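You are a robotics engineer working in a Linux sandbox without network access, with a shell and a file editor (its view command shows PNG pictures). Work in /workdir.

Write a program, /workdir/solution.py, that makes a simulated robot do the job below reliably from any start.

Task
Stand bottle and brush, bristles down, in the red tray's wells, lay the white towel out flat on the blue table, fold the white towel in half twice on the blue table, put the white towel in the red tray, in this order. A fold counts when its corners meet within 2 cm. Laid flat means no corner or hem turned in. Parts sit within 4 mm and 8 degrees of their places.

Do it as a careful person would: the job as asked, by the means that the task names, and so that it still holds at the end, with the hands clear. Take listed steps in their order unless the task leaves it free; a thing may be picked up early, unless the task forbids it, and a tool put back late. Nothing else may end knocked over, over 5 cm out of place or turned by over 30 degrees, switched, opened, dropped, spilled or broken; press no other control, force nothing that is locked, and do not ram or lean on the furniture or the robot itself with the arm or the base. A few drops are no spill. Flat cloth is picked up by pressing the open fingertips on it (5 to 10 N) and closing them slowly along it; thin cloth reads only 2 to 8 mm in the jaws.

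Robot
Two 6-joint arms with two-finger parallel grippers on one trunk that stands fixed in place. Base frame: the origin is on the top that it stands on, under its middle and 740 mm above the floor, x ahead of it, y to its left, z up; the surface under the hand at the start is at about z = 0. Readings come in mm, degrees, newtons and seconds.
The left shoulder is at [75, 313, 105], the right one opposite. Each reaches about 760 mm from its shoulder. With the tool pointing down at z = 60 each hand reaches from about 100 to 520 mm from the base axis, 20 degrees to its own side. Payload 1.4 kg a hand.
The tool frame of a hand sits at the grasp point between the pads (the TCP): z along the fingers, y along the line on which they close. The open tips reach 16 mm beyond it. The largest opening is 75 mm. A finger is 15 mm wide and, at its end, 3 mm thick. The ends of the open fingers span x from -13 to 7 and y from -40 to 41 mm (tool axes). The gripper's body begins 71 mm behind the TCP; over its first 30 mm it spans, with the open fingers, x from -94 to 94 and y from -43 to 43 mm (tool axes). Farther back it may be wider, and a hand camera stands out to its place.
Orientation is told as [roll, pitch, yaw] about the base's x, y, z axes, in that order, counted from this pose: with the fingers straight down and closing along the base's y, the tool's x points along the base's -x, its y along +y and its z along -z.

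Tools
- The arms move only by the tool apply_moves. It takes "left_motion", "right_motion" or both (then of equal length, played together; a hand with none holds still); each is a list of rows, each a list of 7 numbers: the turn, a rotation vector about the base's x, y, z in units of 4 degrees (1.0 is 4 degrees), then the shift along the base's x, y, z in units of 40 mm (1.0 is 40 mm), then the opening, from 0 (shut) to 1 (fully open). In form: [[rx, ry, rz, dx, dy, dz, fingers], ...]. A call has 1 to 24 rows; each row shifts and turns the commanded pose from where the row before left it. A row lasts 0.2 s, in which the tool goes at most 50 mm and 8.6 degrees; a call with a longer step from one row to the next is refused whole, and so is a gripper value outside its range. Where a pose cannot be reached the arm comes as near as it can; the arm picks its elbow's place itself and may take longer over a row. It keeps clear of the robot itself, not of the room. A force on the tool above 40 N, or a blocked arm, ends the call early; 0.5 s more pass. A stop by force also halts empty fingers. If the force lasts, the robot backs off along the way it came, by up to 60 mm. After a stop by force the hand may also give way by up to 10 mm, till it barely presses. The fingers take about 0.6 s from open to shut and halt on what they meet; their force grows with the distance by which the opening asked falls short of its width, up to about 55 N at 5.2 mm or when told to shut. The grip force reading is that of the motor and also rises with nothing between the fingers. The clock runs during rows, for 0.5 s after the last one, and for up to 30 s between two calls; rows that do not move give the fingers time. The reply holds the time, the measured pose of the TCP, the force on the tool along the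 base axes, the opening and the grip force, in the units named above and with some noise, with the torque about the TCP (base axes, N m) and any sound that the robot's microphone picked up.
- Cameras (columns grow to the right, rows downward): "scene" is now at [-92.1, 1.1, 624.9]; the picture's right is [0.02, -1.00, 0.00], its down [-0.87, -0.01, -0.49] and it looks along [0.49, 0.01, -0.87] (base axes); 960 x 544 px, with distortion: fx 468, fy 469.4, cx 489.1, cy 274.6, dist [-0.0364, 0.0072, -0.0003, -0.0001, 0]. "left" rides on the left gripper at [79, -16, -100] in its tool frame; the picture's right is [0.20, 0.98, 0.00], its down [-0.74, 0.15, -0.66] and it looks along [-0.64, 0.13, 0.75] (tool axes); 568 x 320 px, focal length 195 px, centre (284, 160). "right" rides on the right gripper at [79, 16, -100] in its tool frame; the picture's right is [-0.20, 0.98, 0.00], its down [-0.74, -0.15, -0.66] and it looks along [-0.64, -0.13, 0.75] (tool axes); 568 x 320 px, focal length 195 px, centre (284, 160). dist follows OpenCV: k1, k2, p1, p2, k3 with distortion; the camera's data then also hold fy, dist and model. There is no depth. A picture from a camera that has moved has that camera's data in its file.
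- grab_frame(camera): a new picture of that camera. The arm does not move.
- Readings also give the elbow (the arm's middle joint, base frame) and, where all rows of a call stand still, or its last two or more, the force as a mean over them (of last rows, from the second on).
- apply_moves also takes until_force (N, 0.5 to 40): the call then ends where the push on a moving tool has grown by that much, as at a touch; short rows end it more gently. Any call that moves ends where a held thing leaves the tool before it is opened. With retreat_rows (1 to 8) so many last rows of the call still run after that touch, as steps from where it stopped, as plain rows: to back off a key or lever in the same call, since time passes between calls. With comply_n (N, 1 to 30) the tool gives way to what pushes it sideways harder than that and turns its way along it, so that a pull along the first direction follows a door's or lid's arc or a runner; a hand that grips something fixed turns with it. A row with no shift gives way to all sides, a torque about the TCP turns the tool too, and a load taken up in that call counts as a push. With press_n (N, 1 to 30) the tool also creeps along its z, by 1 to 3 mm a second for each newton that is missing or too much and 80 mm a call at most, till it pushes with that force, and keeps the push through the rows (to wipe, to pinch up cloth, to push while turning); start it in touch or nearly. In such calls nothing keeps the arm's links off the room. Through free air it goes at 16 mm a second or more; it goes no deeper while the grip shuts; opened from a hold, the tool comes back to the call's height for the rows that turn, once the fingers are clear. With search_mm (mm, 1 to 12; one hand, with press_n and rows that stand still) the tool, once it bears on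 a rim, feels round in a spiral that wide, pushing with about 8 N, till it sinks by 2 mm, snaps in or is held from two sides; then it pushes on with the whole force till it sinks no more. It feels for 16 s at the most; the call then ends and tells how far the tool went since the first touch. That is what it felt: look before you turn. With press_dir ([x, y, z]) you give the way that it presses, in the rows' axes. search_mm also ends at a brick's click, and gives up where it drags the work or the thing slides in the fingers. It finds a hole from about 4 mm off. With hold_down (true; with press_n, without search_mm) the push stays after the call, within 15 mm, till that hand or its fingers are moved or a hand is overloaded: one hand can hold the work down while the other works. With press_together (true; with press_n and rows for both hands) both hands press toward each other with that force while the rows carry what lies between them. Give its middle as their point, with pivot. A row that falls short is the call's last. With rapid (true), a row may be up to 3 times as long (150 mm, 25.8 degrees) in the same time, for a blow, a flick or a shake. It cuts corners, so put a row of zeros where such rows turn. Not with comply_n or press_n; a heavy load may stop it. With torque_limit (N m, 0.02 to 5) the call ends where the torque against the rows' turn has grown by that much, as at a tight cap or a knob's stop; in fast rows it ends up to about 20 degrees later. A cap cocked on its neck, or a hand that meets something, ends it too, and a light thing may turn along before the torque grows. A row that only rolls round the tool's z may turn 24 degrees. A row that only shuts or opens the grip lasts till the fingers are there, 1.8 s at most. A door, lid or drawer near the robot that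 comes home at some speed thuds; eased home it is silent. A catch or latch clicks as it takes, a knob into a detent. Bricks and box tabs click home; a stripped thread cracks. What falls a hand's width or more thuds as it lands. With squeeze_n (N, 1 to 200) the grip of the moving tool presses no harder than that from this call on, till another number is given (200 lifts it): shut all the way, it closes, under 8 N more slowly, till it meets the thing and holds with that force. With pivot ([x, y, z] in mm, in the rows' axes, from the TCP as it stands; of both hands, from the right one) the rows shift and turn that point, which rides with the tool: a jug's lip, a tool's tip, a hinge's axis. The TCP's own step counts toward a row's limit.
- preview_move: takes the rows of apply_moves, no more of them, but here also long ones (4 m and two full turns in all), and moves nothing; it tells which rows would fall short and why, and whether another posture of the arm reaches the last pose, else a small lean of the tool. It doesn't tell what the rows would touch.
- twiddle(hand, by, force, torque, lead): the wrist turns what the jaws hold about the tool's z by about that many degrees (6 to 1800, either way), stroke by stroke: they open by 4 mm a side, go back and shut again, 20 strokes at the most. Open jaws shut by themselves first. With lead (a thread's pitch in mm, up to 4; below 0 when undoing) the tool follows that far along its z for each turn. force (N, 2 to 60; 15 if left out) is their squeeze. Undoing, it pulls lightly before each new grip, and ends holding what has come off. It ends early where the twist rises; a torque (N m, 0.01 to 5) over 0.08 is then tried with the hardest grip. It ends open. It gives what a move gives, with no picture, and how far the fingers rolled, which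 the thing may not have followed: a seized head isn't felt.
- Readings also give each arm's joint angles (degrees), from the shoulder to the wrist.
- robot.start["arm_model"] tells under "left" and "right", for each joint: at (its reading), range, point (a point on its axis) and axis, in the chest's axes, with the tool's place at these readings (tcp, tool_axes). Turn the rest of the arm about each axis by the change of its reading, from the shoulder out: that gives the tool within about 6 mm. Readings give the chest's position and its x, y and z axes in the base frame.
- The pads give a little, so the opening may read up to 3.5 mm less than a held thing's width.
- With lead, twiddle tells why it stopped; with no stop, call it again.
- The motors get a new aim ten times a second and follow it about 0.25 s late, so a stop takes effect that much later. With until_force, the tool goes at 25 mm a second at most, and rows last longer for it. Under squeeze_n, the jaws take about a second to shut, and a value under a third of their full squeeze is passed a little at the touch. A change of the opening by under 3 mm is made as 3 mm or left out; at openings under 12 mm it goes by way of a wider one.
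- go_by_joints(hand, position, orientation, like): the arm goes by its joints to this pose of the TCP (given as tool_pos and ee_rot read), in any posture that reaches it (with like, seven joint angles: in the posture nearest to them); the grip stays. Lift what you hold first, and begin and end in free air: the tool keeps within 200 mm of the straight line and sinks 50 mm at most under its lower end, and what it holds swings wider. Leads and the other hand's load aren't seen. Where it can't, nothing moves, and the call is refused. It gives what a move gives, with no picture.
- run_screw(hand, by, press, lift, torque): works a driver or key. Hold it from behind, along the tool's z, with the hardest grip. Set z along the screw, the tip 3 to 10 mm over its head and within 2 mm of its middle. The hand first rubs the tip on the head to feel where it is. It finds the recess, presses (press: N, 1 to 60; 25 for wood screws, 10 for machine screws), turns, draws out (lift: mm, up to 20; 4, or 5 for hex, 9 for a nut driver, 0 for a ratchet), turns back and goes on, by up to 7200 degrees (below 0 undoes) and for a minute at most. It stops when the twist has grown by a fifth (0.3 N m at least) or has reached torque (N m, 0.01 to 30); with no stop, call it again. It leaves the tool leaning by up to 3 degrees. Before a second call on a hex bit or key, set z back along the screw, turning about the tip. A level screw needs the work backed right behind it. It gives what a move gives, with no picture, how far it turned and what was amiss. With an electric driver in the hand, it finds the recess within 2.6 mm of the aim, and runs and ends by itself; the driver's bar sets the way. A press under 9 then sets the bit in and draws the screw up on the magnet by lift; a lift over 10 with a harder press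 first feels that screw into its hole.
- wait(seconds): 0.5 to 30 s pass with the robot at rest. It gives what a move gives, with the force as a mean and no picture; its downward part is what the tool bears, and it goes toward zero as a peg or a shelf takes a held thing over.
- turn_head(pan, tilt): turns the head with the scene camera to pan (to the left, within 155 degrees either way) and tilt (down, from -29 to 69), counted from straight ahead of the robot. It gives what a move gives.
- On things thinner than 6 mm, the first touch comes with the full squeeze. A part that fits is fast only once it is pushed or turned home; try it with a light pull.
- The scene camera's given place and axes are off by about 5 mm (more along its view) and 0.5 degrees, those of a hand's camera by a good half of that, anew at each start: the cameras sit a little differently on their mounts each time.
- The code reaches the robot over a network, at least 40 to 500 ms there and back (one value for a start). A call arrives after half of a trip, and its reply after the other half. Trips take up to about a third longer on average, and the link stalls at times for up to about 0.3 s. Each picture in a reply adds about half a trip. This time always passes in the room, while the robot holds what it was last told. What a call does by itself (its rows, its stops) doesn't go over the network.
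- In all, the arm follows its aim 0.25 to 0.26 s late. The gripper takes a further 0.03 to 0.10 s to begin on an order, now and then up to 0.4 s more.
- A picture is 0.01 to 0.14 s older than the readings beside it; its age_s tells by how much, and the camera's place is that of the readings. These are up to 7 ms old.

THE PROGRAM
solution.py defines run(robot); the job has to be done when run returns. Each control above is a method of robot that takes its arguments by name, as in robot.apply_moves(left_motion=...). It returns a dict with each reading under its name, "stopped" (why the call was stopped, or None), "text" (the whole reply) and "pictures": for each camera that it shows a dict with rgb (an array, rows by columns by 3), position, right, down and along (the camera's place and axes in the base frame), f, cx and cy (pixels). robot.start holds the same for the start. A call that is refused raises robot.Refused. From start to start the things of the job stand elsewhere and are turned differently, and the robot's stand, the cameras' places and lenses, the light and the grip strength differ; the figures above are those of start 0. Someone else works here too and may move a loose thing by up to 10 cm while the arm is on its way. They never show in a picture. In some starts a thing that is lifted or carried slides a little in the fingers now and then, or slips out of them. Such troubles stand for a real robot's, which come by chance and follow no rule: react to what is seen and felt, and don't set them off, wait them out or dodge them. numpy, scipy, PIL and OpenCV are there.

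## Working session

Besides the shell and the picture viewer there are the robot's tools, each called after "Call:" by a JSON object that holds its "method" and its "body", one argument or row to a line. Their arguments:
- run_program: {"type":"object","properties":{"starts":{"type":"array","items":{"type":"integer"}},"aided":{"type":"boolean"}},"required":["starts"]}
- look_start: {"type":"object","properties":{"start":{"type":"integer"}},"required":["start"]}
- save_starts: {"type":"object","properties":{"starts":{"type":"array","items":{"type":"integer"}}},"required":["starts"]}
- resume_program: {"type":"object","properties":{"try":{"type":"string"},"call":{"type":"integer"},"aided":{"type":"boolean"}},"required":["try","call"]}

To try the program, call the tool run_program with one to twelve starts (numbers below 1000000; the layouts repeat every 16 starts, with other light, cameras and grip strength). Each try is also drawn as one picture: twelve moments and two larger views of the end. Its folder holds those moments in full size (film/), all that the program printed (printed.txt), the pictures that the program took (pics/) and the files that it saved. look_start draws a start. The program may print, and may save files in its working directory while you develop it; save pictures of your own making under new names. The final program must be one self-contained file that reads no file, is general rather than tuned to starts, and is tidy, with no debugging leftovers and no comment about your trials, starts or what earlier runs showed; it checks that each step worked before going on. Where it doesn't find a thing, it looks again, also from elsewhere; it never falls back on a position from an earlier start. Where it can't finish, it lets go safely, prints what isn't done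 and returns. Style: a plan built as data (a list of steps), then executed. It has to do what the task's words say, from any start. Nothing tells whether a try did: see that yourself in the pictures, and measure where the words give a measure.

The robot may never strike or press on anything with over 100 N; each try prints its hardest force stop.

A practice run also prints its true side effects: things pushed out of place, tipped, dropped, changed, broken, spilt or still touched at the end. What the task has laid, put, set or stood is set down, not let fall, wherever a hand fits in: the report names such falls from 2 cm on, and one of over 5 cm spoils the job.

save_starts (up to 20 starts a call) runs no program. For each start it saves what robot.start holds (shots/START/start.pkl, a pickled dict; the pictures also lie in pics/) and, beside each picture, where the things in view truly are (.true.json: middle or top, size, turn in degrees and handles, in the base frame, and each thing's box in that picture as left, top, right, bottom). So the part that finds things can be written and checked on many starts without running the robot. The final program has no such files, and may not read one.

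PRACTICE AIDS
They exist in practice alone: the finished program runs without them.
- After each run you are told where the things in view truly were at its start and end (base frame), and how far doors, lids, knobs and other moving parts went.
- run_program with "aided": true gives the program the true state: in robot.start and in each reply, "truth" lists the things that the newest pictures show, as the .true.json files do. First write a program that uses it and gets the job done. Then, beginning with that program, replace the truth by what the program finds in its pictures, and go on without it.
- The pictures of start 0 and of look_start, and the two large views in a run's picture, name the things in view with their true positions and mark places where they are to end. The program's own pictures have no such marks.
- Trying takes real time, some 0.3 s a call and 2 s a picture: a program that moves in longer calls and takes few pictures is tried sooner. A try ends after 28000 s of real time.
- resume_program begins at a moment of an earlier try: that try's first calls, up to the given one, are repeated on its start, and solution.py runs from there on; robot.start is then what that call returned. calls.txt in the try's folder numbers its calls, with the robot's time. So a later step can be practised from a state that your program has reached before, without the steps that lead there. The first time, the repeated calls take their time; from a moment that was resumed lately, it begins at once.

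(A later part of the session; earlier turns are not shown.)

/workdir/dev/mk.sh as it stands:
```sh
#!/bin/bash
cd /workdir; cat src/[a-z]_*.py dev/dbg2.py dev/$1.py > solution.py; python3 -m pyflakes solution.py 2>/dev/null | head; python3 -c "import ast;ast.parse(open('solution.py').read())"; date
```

```bash
cd /workdir && bash dev/mk.sh p4 && wc -l solution.py src/*.py && cat src/i_cloth.py
```

```text
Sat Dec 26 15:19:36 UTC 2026
  1330 solution.py
   124 src/a_geom.py
   124 src/b_rig.py
    68 src/c_view.py
   118 src/d_shapes.py
    75 src/e_find.py
    47 src/f_cell.py
   222 src/g_parts.py
   108 src/h_towel.py
   353 src/i_cloth.py
    49 src/z_plan.py
  2618 total
# ---------------------------------------------------------------- handling the towel

# The opening to begin with, the inner fingertip's depth from the hem, the fingers' tilt toward the cloth, the push.
Pinch = namedtuple("Pinch", "gap depth tilt force")
FINE_PINCH, MIDDLING_PINCH, DEEP_PINCH = Pinch(32, 17, 10, 4), Pinch(42, 27, 9, 5), Pinch(50, 34, 10, 7)
INWARD = {"left": -1, "right": 1}


def lowest_tip(rotation, gap):
    """How far the lower fingertip lies under the tool's point."""
    return abs(rotation[2, 1]) * gap / 2 - rotation[2] @ BETWEEN_TIPS


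def tool_pose(hand, tips, rotation):
    """The pose that has the fingertips at a point, with the rotation or as near to it as the arm allows."""
    rotation = within_reach(hand, tips - rotation @ BETWEEN_TIPS + 8 * UP, rotation)
    return tips - rotation @ BETWEEN_TIPS, rotation


def touch_down(rig, hand, force):
    rig.nudge({hand: UP * (lowest_tip(rig.rotation(hand), rig.gap[hand]) + 5 - rig.position(hand)[2])},
              pace=6, until_force=12)
    rig.press([hand], force)
    if rig.position(hand)[2] - lowest_tip(rig.rotation(hand), rig.gap[hand]) > 26:
        raise Trouble("the fingers have not come down to the table")


def still_holding(rig, hands):
    if any(rig.opening(hand) < 0.7 for hand in hands):
        raise Trouble("the towel is not in the fingers")


def pinch(cell, hand, towel, spot, aside, inward, yaw, style, hover=30.0, trust=40.0):
    """Pinch up the hem at aside from a spot of the outline; gives what seen_by_hand made of that spot.

    The hand's own sighting moves the spot by trust at most.
    """
    rig = cell.rig
    place = at_height(spot + aside + inward * style.depth / 2, hover + 25)
    outward = level(place - ARM_FOOT[hand])

    def pose(spot, twist):
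        rotation = leaned(hand, place + 12 * outward, pointing(facing(yaw + twist), inward, style.tilt),
                          outward - min(outward @ inward, 0) * inward)
        if rotation is None:
            raise Trouble("the towel is out of reach")
        inner_tip = rotation @ (BETWEEN_TIPS + [0, np.sign(rotation[:, 1] @ inward) * style.gap / 2, 0])
        return at_height(spot + aside + inward * style.depth - turn(-UP * twist) @ inner_tip,
                         hover + lowest_tip(rotation, style.gap)), rotation

    rig.travel({hand: pose(spot, 0)}, gap=style.gap)
    rig.settle({hand: pose(spot, 0)[0]}, 4.0)
    if all(rig.gap.values()):
        still_there(cell, towel)
    seen, twist = seen_by_hand(cell, hand, towel, spot)
    spot = spot + level(seen - spot) * min(span(seen - spot), trust)
    rig.go(hand, *pose(spot, twist), pace=20)
    rig.settle({hand: pose(spot, twist)[0]}, 1.5)
    touch_down(rig, hand, style.force)
    SHOW('pressed', [hand])
    count, still = int(style.gap / 8), (0 * UP, 0 * UP)
    closing = [(0 * UP, inward * 0.45 * style.gap / count, style.gap * (1 - row / count)) for row in range(1, count + 1)]
    rig.play({hand: [(*still, style.gap)] * 2 + closing + [(*still, 0)] * 3},
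             press_n=style.force, press_dir=[0, 0, -1], squeeze_n=200)
    rig.fingers([hand], 0)
    rig.lift_off([hand])
    SHOW('pinched', [hand])
    still_holding(rig, [hand])
    return spot, twist


def carry(rig, paths, pace):
    if not rig.move(paths, pace=pace):
        raise Trouble("a hand was stopped while it carried the towel")
    still_holding(rig, paths)


def slide(cell, towel, spots, ways):
    """Press on the cloth at a spot for each hand and slide it along the table."""
    rig, hovers = cell.rig, {}
    for hand in HANDS:
        farther = max(spots[hand], spots[hand] + ways[hand], key=lambda spot: span(spot - ARM_FOOT[hand]))
        hovers[hand] = tool_pose(hand, spots[hand] + 40 * UP, tool_pose(hand, farther + 40 * UP, facing(-45))[1])
    rig.travel(hovers, gap=16)
    rig.settle({hand: hovers[hand][0] for hand in HANDS}, 4.0)
    still_there(cell, towel)
    for hand in HANDS:
        rig.nudge({hand: UP * (12 - rig.fingertips(hand)[2])}, pace=6, until_force=12)
    rig.press(HANDS, 5)
    SHOW('slide')
    rig.nudge(ways, pace=12, press_n=5, press_dir=[0, 0, -1])
    SHOW('slid'); NOTE('ways', *ways.values())
    rig.lift_off(HANDS)
    rig.shift(HANDS, 40 * UP, pace=20)


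def towel_lane(cell):
    """The y of the towel's left and right end where it lies on the blue table, as far from the tray as may be."""
    right = cell.table[0, 1] + 18
    return {"left": right + TOWEL_LENGTH, "right": right}


def nearest_hem(y):
    """The least x at which the right hand can still work at a hem."""
    return max(172.0, ARM_FOOT["right"][0] + np.sqrt(max(150 ** 2 - (y - ARM_FOOT["right"][1]) ** 2, 0)))


# ---------------------------------------------------------------- laying it flat

def take_long_edge(cell, towel):
    """Pull the towel's left edge straight by its far corner, then take its near corner too."""
    rig = cell.rig
    corner, _, back = towel.corner(heading(45))
    pinch(cell, "right", towel, corner, 40 * back, left_of(back), bearing(-back), DEEP_PINCH, hover=40, trust=12)
    start = rig.position("right")
    pulled = np.array([615.0, min(start[1], -110.0), 60.0])
    trailing = towel.corner(heading(140))[0]
    trailing = pulled + min(span(trailing - pulled), 385) * level(trailing - pulled)
    edge = -np.degrees(np.arcsin(np.clip((trailing[1] + 220) / 350, 0.5, 0.75)))
    swung = at_height(trailing + 350 * heading(edge), 70)
    carry(rig, {"right": [(start + 25 * UP, rig.rotation("right")), (pulled, facing(0)), (swung, facing(-30))]}, 15)

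    for _ in range(5):
        cell.park(["left"])
        towel = survey_towel(cell, park=False)
        corner, _, short_edge = towel.corner(heading(edge + 140))
        crowding = corner[1] + 45 - cell.in_tray([0, -165, 0])[1]
        if crowding > 0:
            carry(rig, {"right": [(rig.position("right") + heading(-62) * (1.6 * crowding + 15), facing(-30))]}, 15)
            continue
        try:
            pinch(cell, "left", towel, corner, 14 * left_of(short_edge), short_edge, bearing(short_edge) + 90, DEEP_PINCH)
            return
        except Trouble:
            rig.withdraw(["left"])
    raise Trouble("the towel's second corner could not be taken")


def take_near_corners(cell, towel, ahead):
    """Pinch both near corners; gives for each hand where it saw its corner, and its twist."""
    sightings = {}
    for hand in HANDS:
        for style in (FINE_PINCH, MIDDLING_PINCH):
            try:
                sightings[hand] = pinch(cell, hand, towel, towel.near[hand], 13 * INWARD[hand] * left_of(ahead), ahead,
                                        bearing(ahead) - 90, style)
                break
            except Trouble:
                if cell.rig.gap[hand] or style is MIDDLING_PINCH:
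                    raise
                cell.rig.withdraw([hand])
    return sightings


def lay_towel(cell, margins, lag):
    """Hang the towel up by the held edge and lay it down away from the robot, the left hand behind by lag."""
    rig, lane = cell.rig, towel_lane(cell)
    rows = {hand: lane[hand] + INWARD[hand] * margins[hand] for hand in HANDS}
    nearest = next(x for x in range(185, 300, 5)
                   if leaned("right", np.array([x, rows["right"], 325]), facing(-90)) is not None)
    hung = {"left": np.array([nearest - lag, rows["left"], 325]), "right": np.array([nearest, rows["right"], 325])}

    held = {hand: rig.position(hand) for hand in HANDS}
    yaws = {hand: yaw_of(rig.rotation(hand)) for hand in HANDS}
    first, last = (points["right"] - points["left"] for points in (held, hung))
    centre, goal = held["left"] + first / 2, np.array([340, hung["left"][1] + last[1] / 2, 325])
    paths = {hand: [] for hand in HANDS}
    for share in np.arange(1, 9) / 8:
        half = heading(bearing(first) * (1 - share) + bearing(last) * share) \
            * (span(first) * (1 - share) + span(last) * share) / 2
        point = centre + (goal - centre) * [share, share, share ** 0.6]
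        for hand in HANDS:
            paths[hand].append((point + INWARD[hand] * half, facing(yaws[hand] * (1 - share) - 90 * share)))
    carry(rig, paths, 25)

    def poses(*stations):
        return {hand: [(at_height(hung[hand] + [x, 0, 0], z), facing(-90)) for x, z in stations] for hand in HANDS}

    carry(rig, poses((0, 325)), 25)
    cell.look('scene')
    carry(rig, poses((14, 300), (57, 250), (138, 158), (212, 78), (260, 42), (310, 34)), 16)
    SHOW('laid')
    rig.fingers(HANDS, 45, rows=2)
    rig.shift(HANDS, [22, 0, 5], 70 * UP, pace=14)


def smooth_towel(cell, towel):
    """Draw the towel square and taut by two corners."""
    lane, nearest = towel_lane(cell), min(corner[0] for corner in towel.near.values())
    if nearest > nearest_hem(lane["right"]) + 12:
        corners, outward, x = towel.near, -towel.ahead, np.clip(nearest - 35, nearest_hem(lane["right"]), 220)
    else:
        corners, outward, x = towel.far, towel.ahead, min(max(corner[0] for corner in towel.far.values()) + 25, 525)
    slide(cell, towel, {hand: corners[hand] - 30 * outward + 32 * INWARD[hand] * towel.left for hand in HANDS},
          {hand: np.array([x, lane[hand] - 4 * INWARD[hand], 0]) - corners[hand] for hand in HANDS})


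def flatten_towel(cell):
    """Spread a crumpled towel; smooth one that is laid out, or turn it over where smoothing was not enough."""
    towel = survey_towel(cell)
    if towel.area < 0.78 * TOWEL_LENGTH * TOWEL_WIDTH or towel.lengths().min() < 0.8 * TOWEL_LENGTH:
        take_long_edge(cell, towel)
        lay_towel(cell, {"left": 18, "right": 36}, 55 if cell.rig.opening("left") > 3.9 else 12)
        cell.smoothed = False
    elif towel.is_flat() or not cell.smoothed:
        smooth_towel(cell, towel)
        cell.smoothed = True
    else:
        take_near_corners(cell, towel, towel.ahead)
        lay_towel(cell, {"left": 12, "right": 12}, 5)
        cell.smoothed = False


def towel_lies_flat(cell):
    """Flat, all on the blue table, and with room for a hand between it and the tray."""
    towel = survey_towel(cell)
    NOTE('flat', towel.lengths(), towel.depths(), towel.is_flat(), round(towel.area / TOWEL_LENGTH / TOWEL_WIDTH, 3))
    return towel.is_flat() and over_table(towel.outline, cell.table, 1).all() and abs(bearing(towel.ahead)) < 5 \
        and towel.near["left"][1] < cell.in_tray([0, -165, 0])[1] - 18


# ---------------------------------------------------------------- folding and stowing it

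def fold_away(cell):
    """First fold: both hands lay the near corners on the far ones.

    The upper layer is laid a little to the right, for it comes out longer on the inside of the second fold.
    """
    rig, towel = cell.rig, survey_towel(cell)
    ahead = level(sum(towel.far.values()) - sum(towel.near.values()))
    room = min(towel.near["right"][0] - nearest_hem(towel.near["right"][1]), towel.near["left"][0] - 160)
    pull = -ahead * np.clip(room, 8, 85)
    offsets, starts, far, twists = {}, {}, {}, {}
    for hand, (near, twists[hand]) in take_near_corners(cell, towel, ahead).items():
        short, tuck = {"left": (15, 1), "right": (13, -11)}[hand]
        inward = INWARD[hand] * left_of(ahead)
        aside = ((rig.fingertips(hand) - near) @ inward + tuck) * inward
        offsets[hand], starts[hand] = aside - short * ahead, near + aside + pull
        far[hand] = towel.far[hand] + near - towel.near[hand] + pull
        NOTE('held', hand, rig.fingertips(hand) - near)
    cell.look('scene')

    def arc(*stations):
        return {hand: [tool_pose(hand, at_height(starts[hand] + share * (far[hand] + offsets[hand] - starts[hand]), z),
                                 facing(bearing(ahead) - 90 + twists[hand])) for share, z in stations] for hand in HANDS}

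    carry(rig, arc((0.0, 16)), 8)
    SHOW('pulled'); cell.look('scene')
    carry(rig, arc((0.08, 49), (0.28, 99), (0.5, 119), (0.7, 100), (0.82, 66), (0.86, 42)), 16)
    for hand in HANDS:
        far[hand], twists[hand] = seen_by_hand(cell, hand, towel.moved(pull), towel.far[hand] + pull, beyond=ahead)
    carry(rig, arc((0.95, 32), (1.0, 20)), 10)
    rig.settle({hand: poses[0][0] for hand, poses in arc((1.0, 19)).items()}, 2.0)
    SHOW('over'); NOTE('tips', rig.fingertips('left'), rig.fingertips('right')); cell.look('left'); cell.look('right'); cell.look('scene')
    rig.play({hand: [(0 * UP, 4 * ahead, gap) for gap in (14, 28)] for hand in HANDS})
    rig.shift(HANDS, 14 * ahead + 6 * UP, 70 * UP, pace=12)


def folded_to(cell, length, depth):
    """Whether the towel's outline is no larger than that of a true fold, nor much smaller."""
    towel = survey_towel(cell)
    NOTE('size', towel.lengths(), towel.depths())
    excess = np.r_[towel.lengths() - length, towel.depths() - depth]
    return bool(np.all((excess > -30) & (excess < 30)))


def draw_strip(cell):
    """Slide the folded strip in line with the tray, with room for a hand between them."""
    towel, lane = survey_towel(cell), towel_lane(cell)
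    length, back = towel.lengths().mean(), towel.depths().mean() / 2 - 38
    ends = {hand: (towel.near[hand] + towel.far[hand]) / 2 for hand in HANDS}
    goals = {hand: np.array([cell.tray[0][0] - 3, lane["right"] + length * (hand == "left"), 0]) for hand in HANDS}
    along = level(ends["left"] - ends["right"])
    spots = {hand: ends[hand] + 60 * INWARD[hand] * along + back * left_of(along) for hand in HANDS}
    slide(cell, towel, spots, {hand: goals[hand] + [-back, 60 * INWARD[hand], 0] - spots[hand] for hand in HANDS})


def strip_in_line(cell):
    towel = survey_towel(cell)
    ends = {hand: (towel.near[hand] + towel.far[hand]) / 2 for hand in HANDS}
    NOTE('in line', *ends.values())
    return all(abs(end[0] - cell.tray[0][0]) < 24 for end in ends.values()) \
        and ends["left"][1] < cell.in_tray([0, -165, 0])[1] - 36 and over_table(towel.outline, cell.table, 0).all()


def fold_across(cell):
    """Second fold: the right hand lays the strip's left end on its right end."""
    rig, towel = cell.rig, survey_towel(cell)
    across = level(towel.far["right"] + towel.near["right"] - towel.far["left"] - towel.near["left"])
    ahead = left_of(across)
    grip = VARIANT[0]
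    spots = {hand: towel.edge(towel.far[hand] - 25 * ahead - 50 * INWARD[hand] * across, INWARD[hand] * across)
             for hand in HANDS}
    aside = (25 - grip) * ahead

    def pose(tips, twist, tilt):
        return tool_pose("right", tips, pointing(facing(bearing(ahead) + twist), -across, tilt))

    rig.travel({"right": pose(spots["right"] + aside - 8 * across + 45 * UP, 0, 40)}, gap=60)
    target, last_twist = seen_by_hand(cell, "right", towel, spots["right"])
    source, twist = pinch(cell, "right", towel, spots["left"], aside, across, bearing(ahead), MIDDLING_PINCH, hover=34)
    start = rig.fingertips("right")
    NOTE('held', start - source); cell.look('scene'); NOTE('grip', grip)
    end = target + ((start - source) @ ahead) * ahead - 14 * across
    arc = (0.08, 64, -8), (0.28, 134, 0), (0.5, 164, 15), (0.7, 140, 30), (0.85, 94, 40), (0.95, 50, 40), (1.0, 30, 40)
    path = [pose(at_height(start + share * (end - start), z), twist + share * (last_twist - twist), tilt)
            for share, z, tilt in arc]
    carry(rig, {"right": path}, 16)
    rig.settle({"right": path[-1][0]}, 2.0)
    SHOW('over', ['right']); NOTE('tips', rig.fingertips('right'), target); cell.look('right'); cell.look('scene')
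    rig.fingers(["right"], 22, rows=2)
    rig.shift(["right"], 25 * across + 15 * UP, 10 * across + 55 * UP, pace=12)


def stow_towel(cell):
    """Take the packet by its crease and draw it over the rim into the tray."""
    rig, towel, gap = cell.rig, survey_towel(cell), 54
    inward = -towel.left
    crease = towel.edge((sum(towel.near.values()) + sum(towel.far.values())) / 4, towel.left)
    rotation = pointing(facing(bearing(towel.ahead)), inward, 63)
    hover = crease - 25 * inward + 25 * UP - rotation @ (BETWEEN_TIPS + [0, gap / 2, 0])
    rig.travel({"left": (hover, rotation)}, gap=gap)
    rig.settle({"left": hover}, 2.5)
    still_there(cell, towel)
    touch_down(rig, "left", 4)
    rig.nudge({"left": 37 * inward}, pace=7.5, press_n=4, press_dir=[0, 0, -1])
    SHOW('under', ['left'])
    for gap in (40, 26):
        rig.fingers(["left"], gap)
        rig.nudge({"left": -4 * UP})
    rig.fingers(["left"], 0, rows=2)
    rig.lift_off(["left"])
    SHOW('crease', ['left'])
    still_holding(rig, ["left"])

    def pose(y, z, tilt):
        return cell.in_tray([0, y, z]) + cell.tray_shift, pointing(facing(0), heading(-90), tilt)

    first = at_height(rig.position("left") - 30 * inward, 60), pointing(facing(0), inward, 50)
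    carry(rig, {"left": [first, pose(-250, 80, 35), pose(-210, 105, 35), pose(-130, 105, 35)]}, 14)
    carry(rig, {"left": [pose(-35, 95, 35), pose(15, 72, 15), pose(47, 46, 0)]}, 14)
    SHOW('stowed', ['left']); cell.look('scene')
    rig.fingers(["left"], 40)
    rig.shift(["left"], 90 * UP + 8 * inward, pace=15)


def towel_in_tray(cell):
    towel = survey_towel(cell)
    outline = (towel.outline - cell.tray[0]) @ cell.tray[1]
    NOTE('in tray', outline.min(0), outline.max(0))
    return bool(np.all((outline[:, :2] > [-110, -172]) & (outline[:, :2] < [125, 110])))
```

```bash
cd /workdir && cat src/z_plan.py dev/p4.py dev/dbg2.py dev/sum.py
```

```text
# ---------------------------------------------------------------- the plan

Step = namedtuple("Step", "name act worked tries")
PLAN = [
    Step("stand the bottle in its well",
         lambda cell: stand_part(cell, "bottle"), lambda cell: part_stands(cell, "bottle"), 5),
    Step("stand the brush in its well",
         lambda cell: stand_part(cell, "brush"), lambda cell: part_stands(cell, "brush"), 5),
    Step("lay the towel out flat", flatten_towel, towel_lies_flat, 8),
    Step("fold the towel in half", fold_away, lambda cell: folded_to(cell, TOWEL_LENGTH, TOWEL_WIDTH / 2), 3),
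    Step("draw the folded towel in line with the tray", draw_strip, strip_in_line, 3),
    Step("fold the towel in half again", fold_across, lambda cell: folded_to(cell, TOWEL_LENGTH / 2, TOWEL_WIDTH / 2), 3),
    Step("put the towel in the tray", stow_towel, towel_in_tray, 3),
]


def let_go(cell):
    """Set down whatever the hands hold, and take them away."""
    rig = cell.rig
    for hand in HANDS:
        if rig.gap[hand] == 0 and rig.opening(hand) > 0.7:
            rig.go(hand, at_height(rig.position(hand), 40), pace=10, until_force=12)
    rig.withdraw(HANDS)


def carry_out(cell, step):
    for _ in range(step.tries):
        try:
            NOTE('STEP', step.act.__name__); _WATCH[0] = step.name.split()[2] if 'stand' in step.name else 'towel'
            step.act(cell)
        except (Trouble, cell.robot.Refused) as trouble:
            print(f"{step.name}: {trouble}"); SHOW('trouble')
            let_go(cell)
        try:
            if step.worked(cell):
                return True
            print('check failed:', step.name)
        except Trouble as trouble:
            print(f"{step.name}: {trouble}")
    return False


def run(robot):
    cell = Cell(robot)
    for index, step in enumerate(PLAN):
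        if not carry_out(cell, step):
            print("Not done:", "; ".join(left.name for left in PLAN[index:]))
            break
    NOTE('STEP end'); cell.look('scene')
VARIANT=[25]
_run=run
def run(robot):
    VARIANT[0]=(22,40)[int(abs(robot.start['left_tool_pos'][0]*10))%2]
    _run(robot)

# ---- development hooks
import pickle as _pk, builtins as _bi
np.set_printoptions(suppress=True, precision=1, linewidth=200)
_LOG=[]; _F=[None]; _RIG=[None]
def NOTE(*a):
    if _F[0] is None: _F[0]=open('notes.txt','w')
    _bi.print(f"{_RIG[0].now['clock']:6.1f}",*a,file=_F[0],flush=True)
def SHOW(tag,hs=HANDS):
    n=_RIG[0].now
    NOTE(tag,*[f"{h[0].upper()} {n[h+'_tool_pos']} {n[h+'_ee_rot']} F{n[h+'_contact_force']} o{n[h+'_opening']} g{n[h+'_finger_force']}" for h in hs],(n['stopped'] or '')[:60],*[v for k,v in n.items() if 'reach' in k])
def _look(self,camera):
    r=self.robot.grab_frame(camera=camera); p=r['pictures'][camera]
    t=r.get('truth'); t=t if isinstance(t,list) or t is None else t['things']
    tag=f'{len(_LOG):03d}'
    cv2.imwrite(f'{tag}_{camera}.png',p['rgb'][:,:,::-1])
    q={k:v for k,v in p.items() if k!='rgb'}
    if camera in HANDS: q['position']=np.array(q['position'])+self.rig.rotation(camera) @ self.camera_offsets[camera]
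    _LOG.append((tag,camera,q,{k:v for k,v in self.rig.now.items() if k not in('pictures','text')},t))
    _pk.dump(_LOG,open('log.pkl','wb'))
    self.truth=t; o=''
    for x in t or []:
        if 'towel' in x['name'] and _WATCH[0]=='towel': o+=f" {np.array(x['own_corners']).astype(int).tolist()} top {x['top_z']} open {x['lies_open']}"
        elif _WATCH[0] in x['name']: o+=f" {x['centre']} yaw {x.get('yaw')} tilt {x.get('tilt')}"
    NOTE('look',tag,camera,o)
    return View(dict(q,rgb=p['rgb']))
_WATCH=['bottle']
Cell.look=_look
_init=Rig.__init__
def _init2(self,robot): _init(self,robot); _RIG[0]=self
Rig.__init__=_init2
_play=Rig.play
def _play2(self,steps,**k):
    ok=_play(self,steps,**k)
    if not ok: SHOW('CUT',list(steps))
    return ok
Rig.play=_play2
import sys,re,glob,ast,numpy as np
np.set_printoptions(suppress=True,precision=0,linewidth=200)
def I(v): return ','.join(str(int(round(x))) for x in np.ravel(v))
def load(d):
    steps=[]; 
    for l in open(d+'/notes.txt'):
        if 'STEP' in l: steps.append([l.split('STEP')[1].strip(),[]])
        elif steps: steps[-1][1].append(l)
    return steps
def cs(l):
    m=re.search(r'(\[\[.*\]\]) top (\S+) open (\S+)',l)
    return (np.array(ast.literal_eval(m.group(1)),float),float(m.group(2)),float(m.group(3))) if m else None
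def looks(ls): return [cs(l) for l in ls if ' scene' in l and cs(l)]
def spread(c): return max(np.hypot(*(a-b)[:2]) for a in c for b in c)
def opens(ls,tag): return [x for l in ls if tag in l for x in re.findall(r' o(\d\S*)',l)]
run=sys.argv[1]; want=sys.argv[2] if len(sys.argv)>2 else 'flat,f1,f2'
for d in sorted(glob.glob(f'/workdir/runs/{run}_start*'),key=lambda d:int(d.split('start')[1])):
    st=load(d); o=[d.split('start')[1].rjust(3)]
    for k,(n,ls) in enumerate(st):
        if n in('<lambda>','end') or not looks(ls): continue
        c,top,op=looks(ls)[-1]
        if 'flat' in want and n=='flatten_towel':
            ar=[l.split()[-2:] for l in ls if ' flat ' in l]
            o.append(f"{'lay' if any('laid' in l for l in ls) else 'smo' if any('slid' in l for l in ls) else '???'} {'/'.join(opens(ls,'laid'))} open{op} {ar[0][0][0] if ar else ''} top{top:.0f} nr{I(c[0,:2])} nl{I(c[3,:2])}|")
        if 'f1' in want and n=='fold_away' and any(' over ' in l for l in ls):
            L=looks(ls); ov=L[-2][0]; lean=re.findall(r'\[[^]]*\]',[l for l in ls if ' over' in l][0])[1]
            o.append(f"F1 o{'/'.join(opens(ls,'over'))} over L{I(ov[3]-ov[2])} R{I(ov[0]-ov[1])} => L({I(c[3]-c[2])}) R({I(c[0]-c[1])}) bot L{I((c-ov)[2,:2])} R{I((c-ov)[1,:2])} lean {I(ast.literal_eval(lean)[:2])}|")
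        if 'f2' in want and n=='draw_strip': o.append(f"D L({I((c[3]-c[2])[:2])}) R({I((c[0]-c[1])[:2])}) c2 {I(c[2,:2])} c1 {I(c[1,:2])}|")
        if 'f2' in want and n in('fold_across','stow_towel'):
            o.append(''.join('g'+l.split()[-1]+' ' for l in ls if ' grip ' in l)+f"{'F2' if 'fold' in n else 'ST'} o{'/'.join(opens(ls,'pinched')+opens(ls,'crease'))} c0({I((c[0]-c[1])[:2])}) c2({I((c[2]-c[1])[:2])}) c3({I((c[3]-c[1])[:2])}) S{spread(c):.0f}"+(f" c1 {I(c[1])}" if 'stow' in n else '')+'|')
    pr=open(d+'/printed.txt').read().strip().replace('\n','; ')
    print(' '.join(o),pr[:300] if 'f2' in want else '')
```

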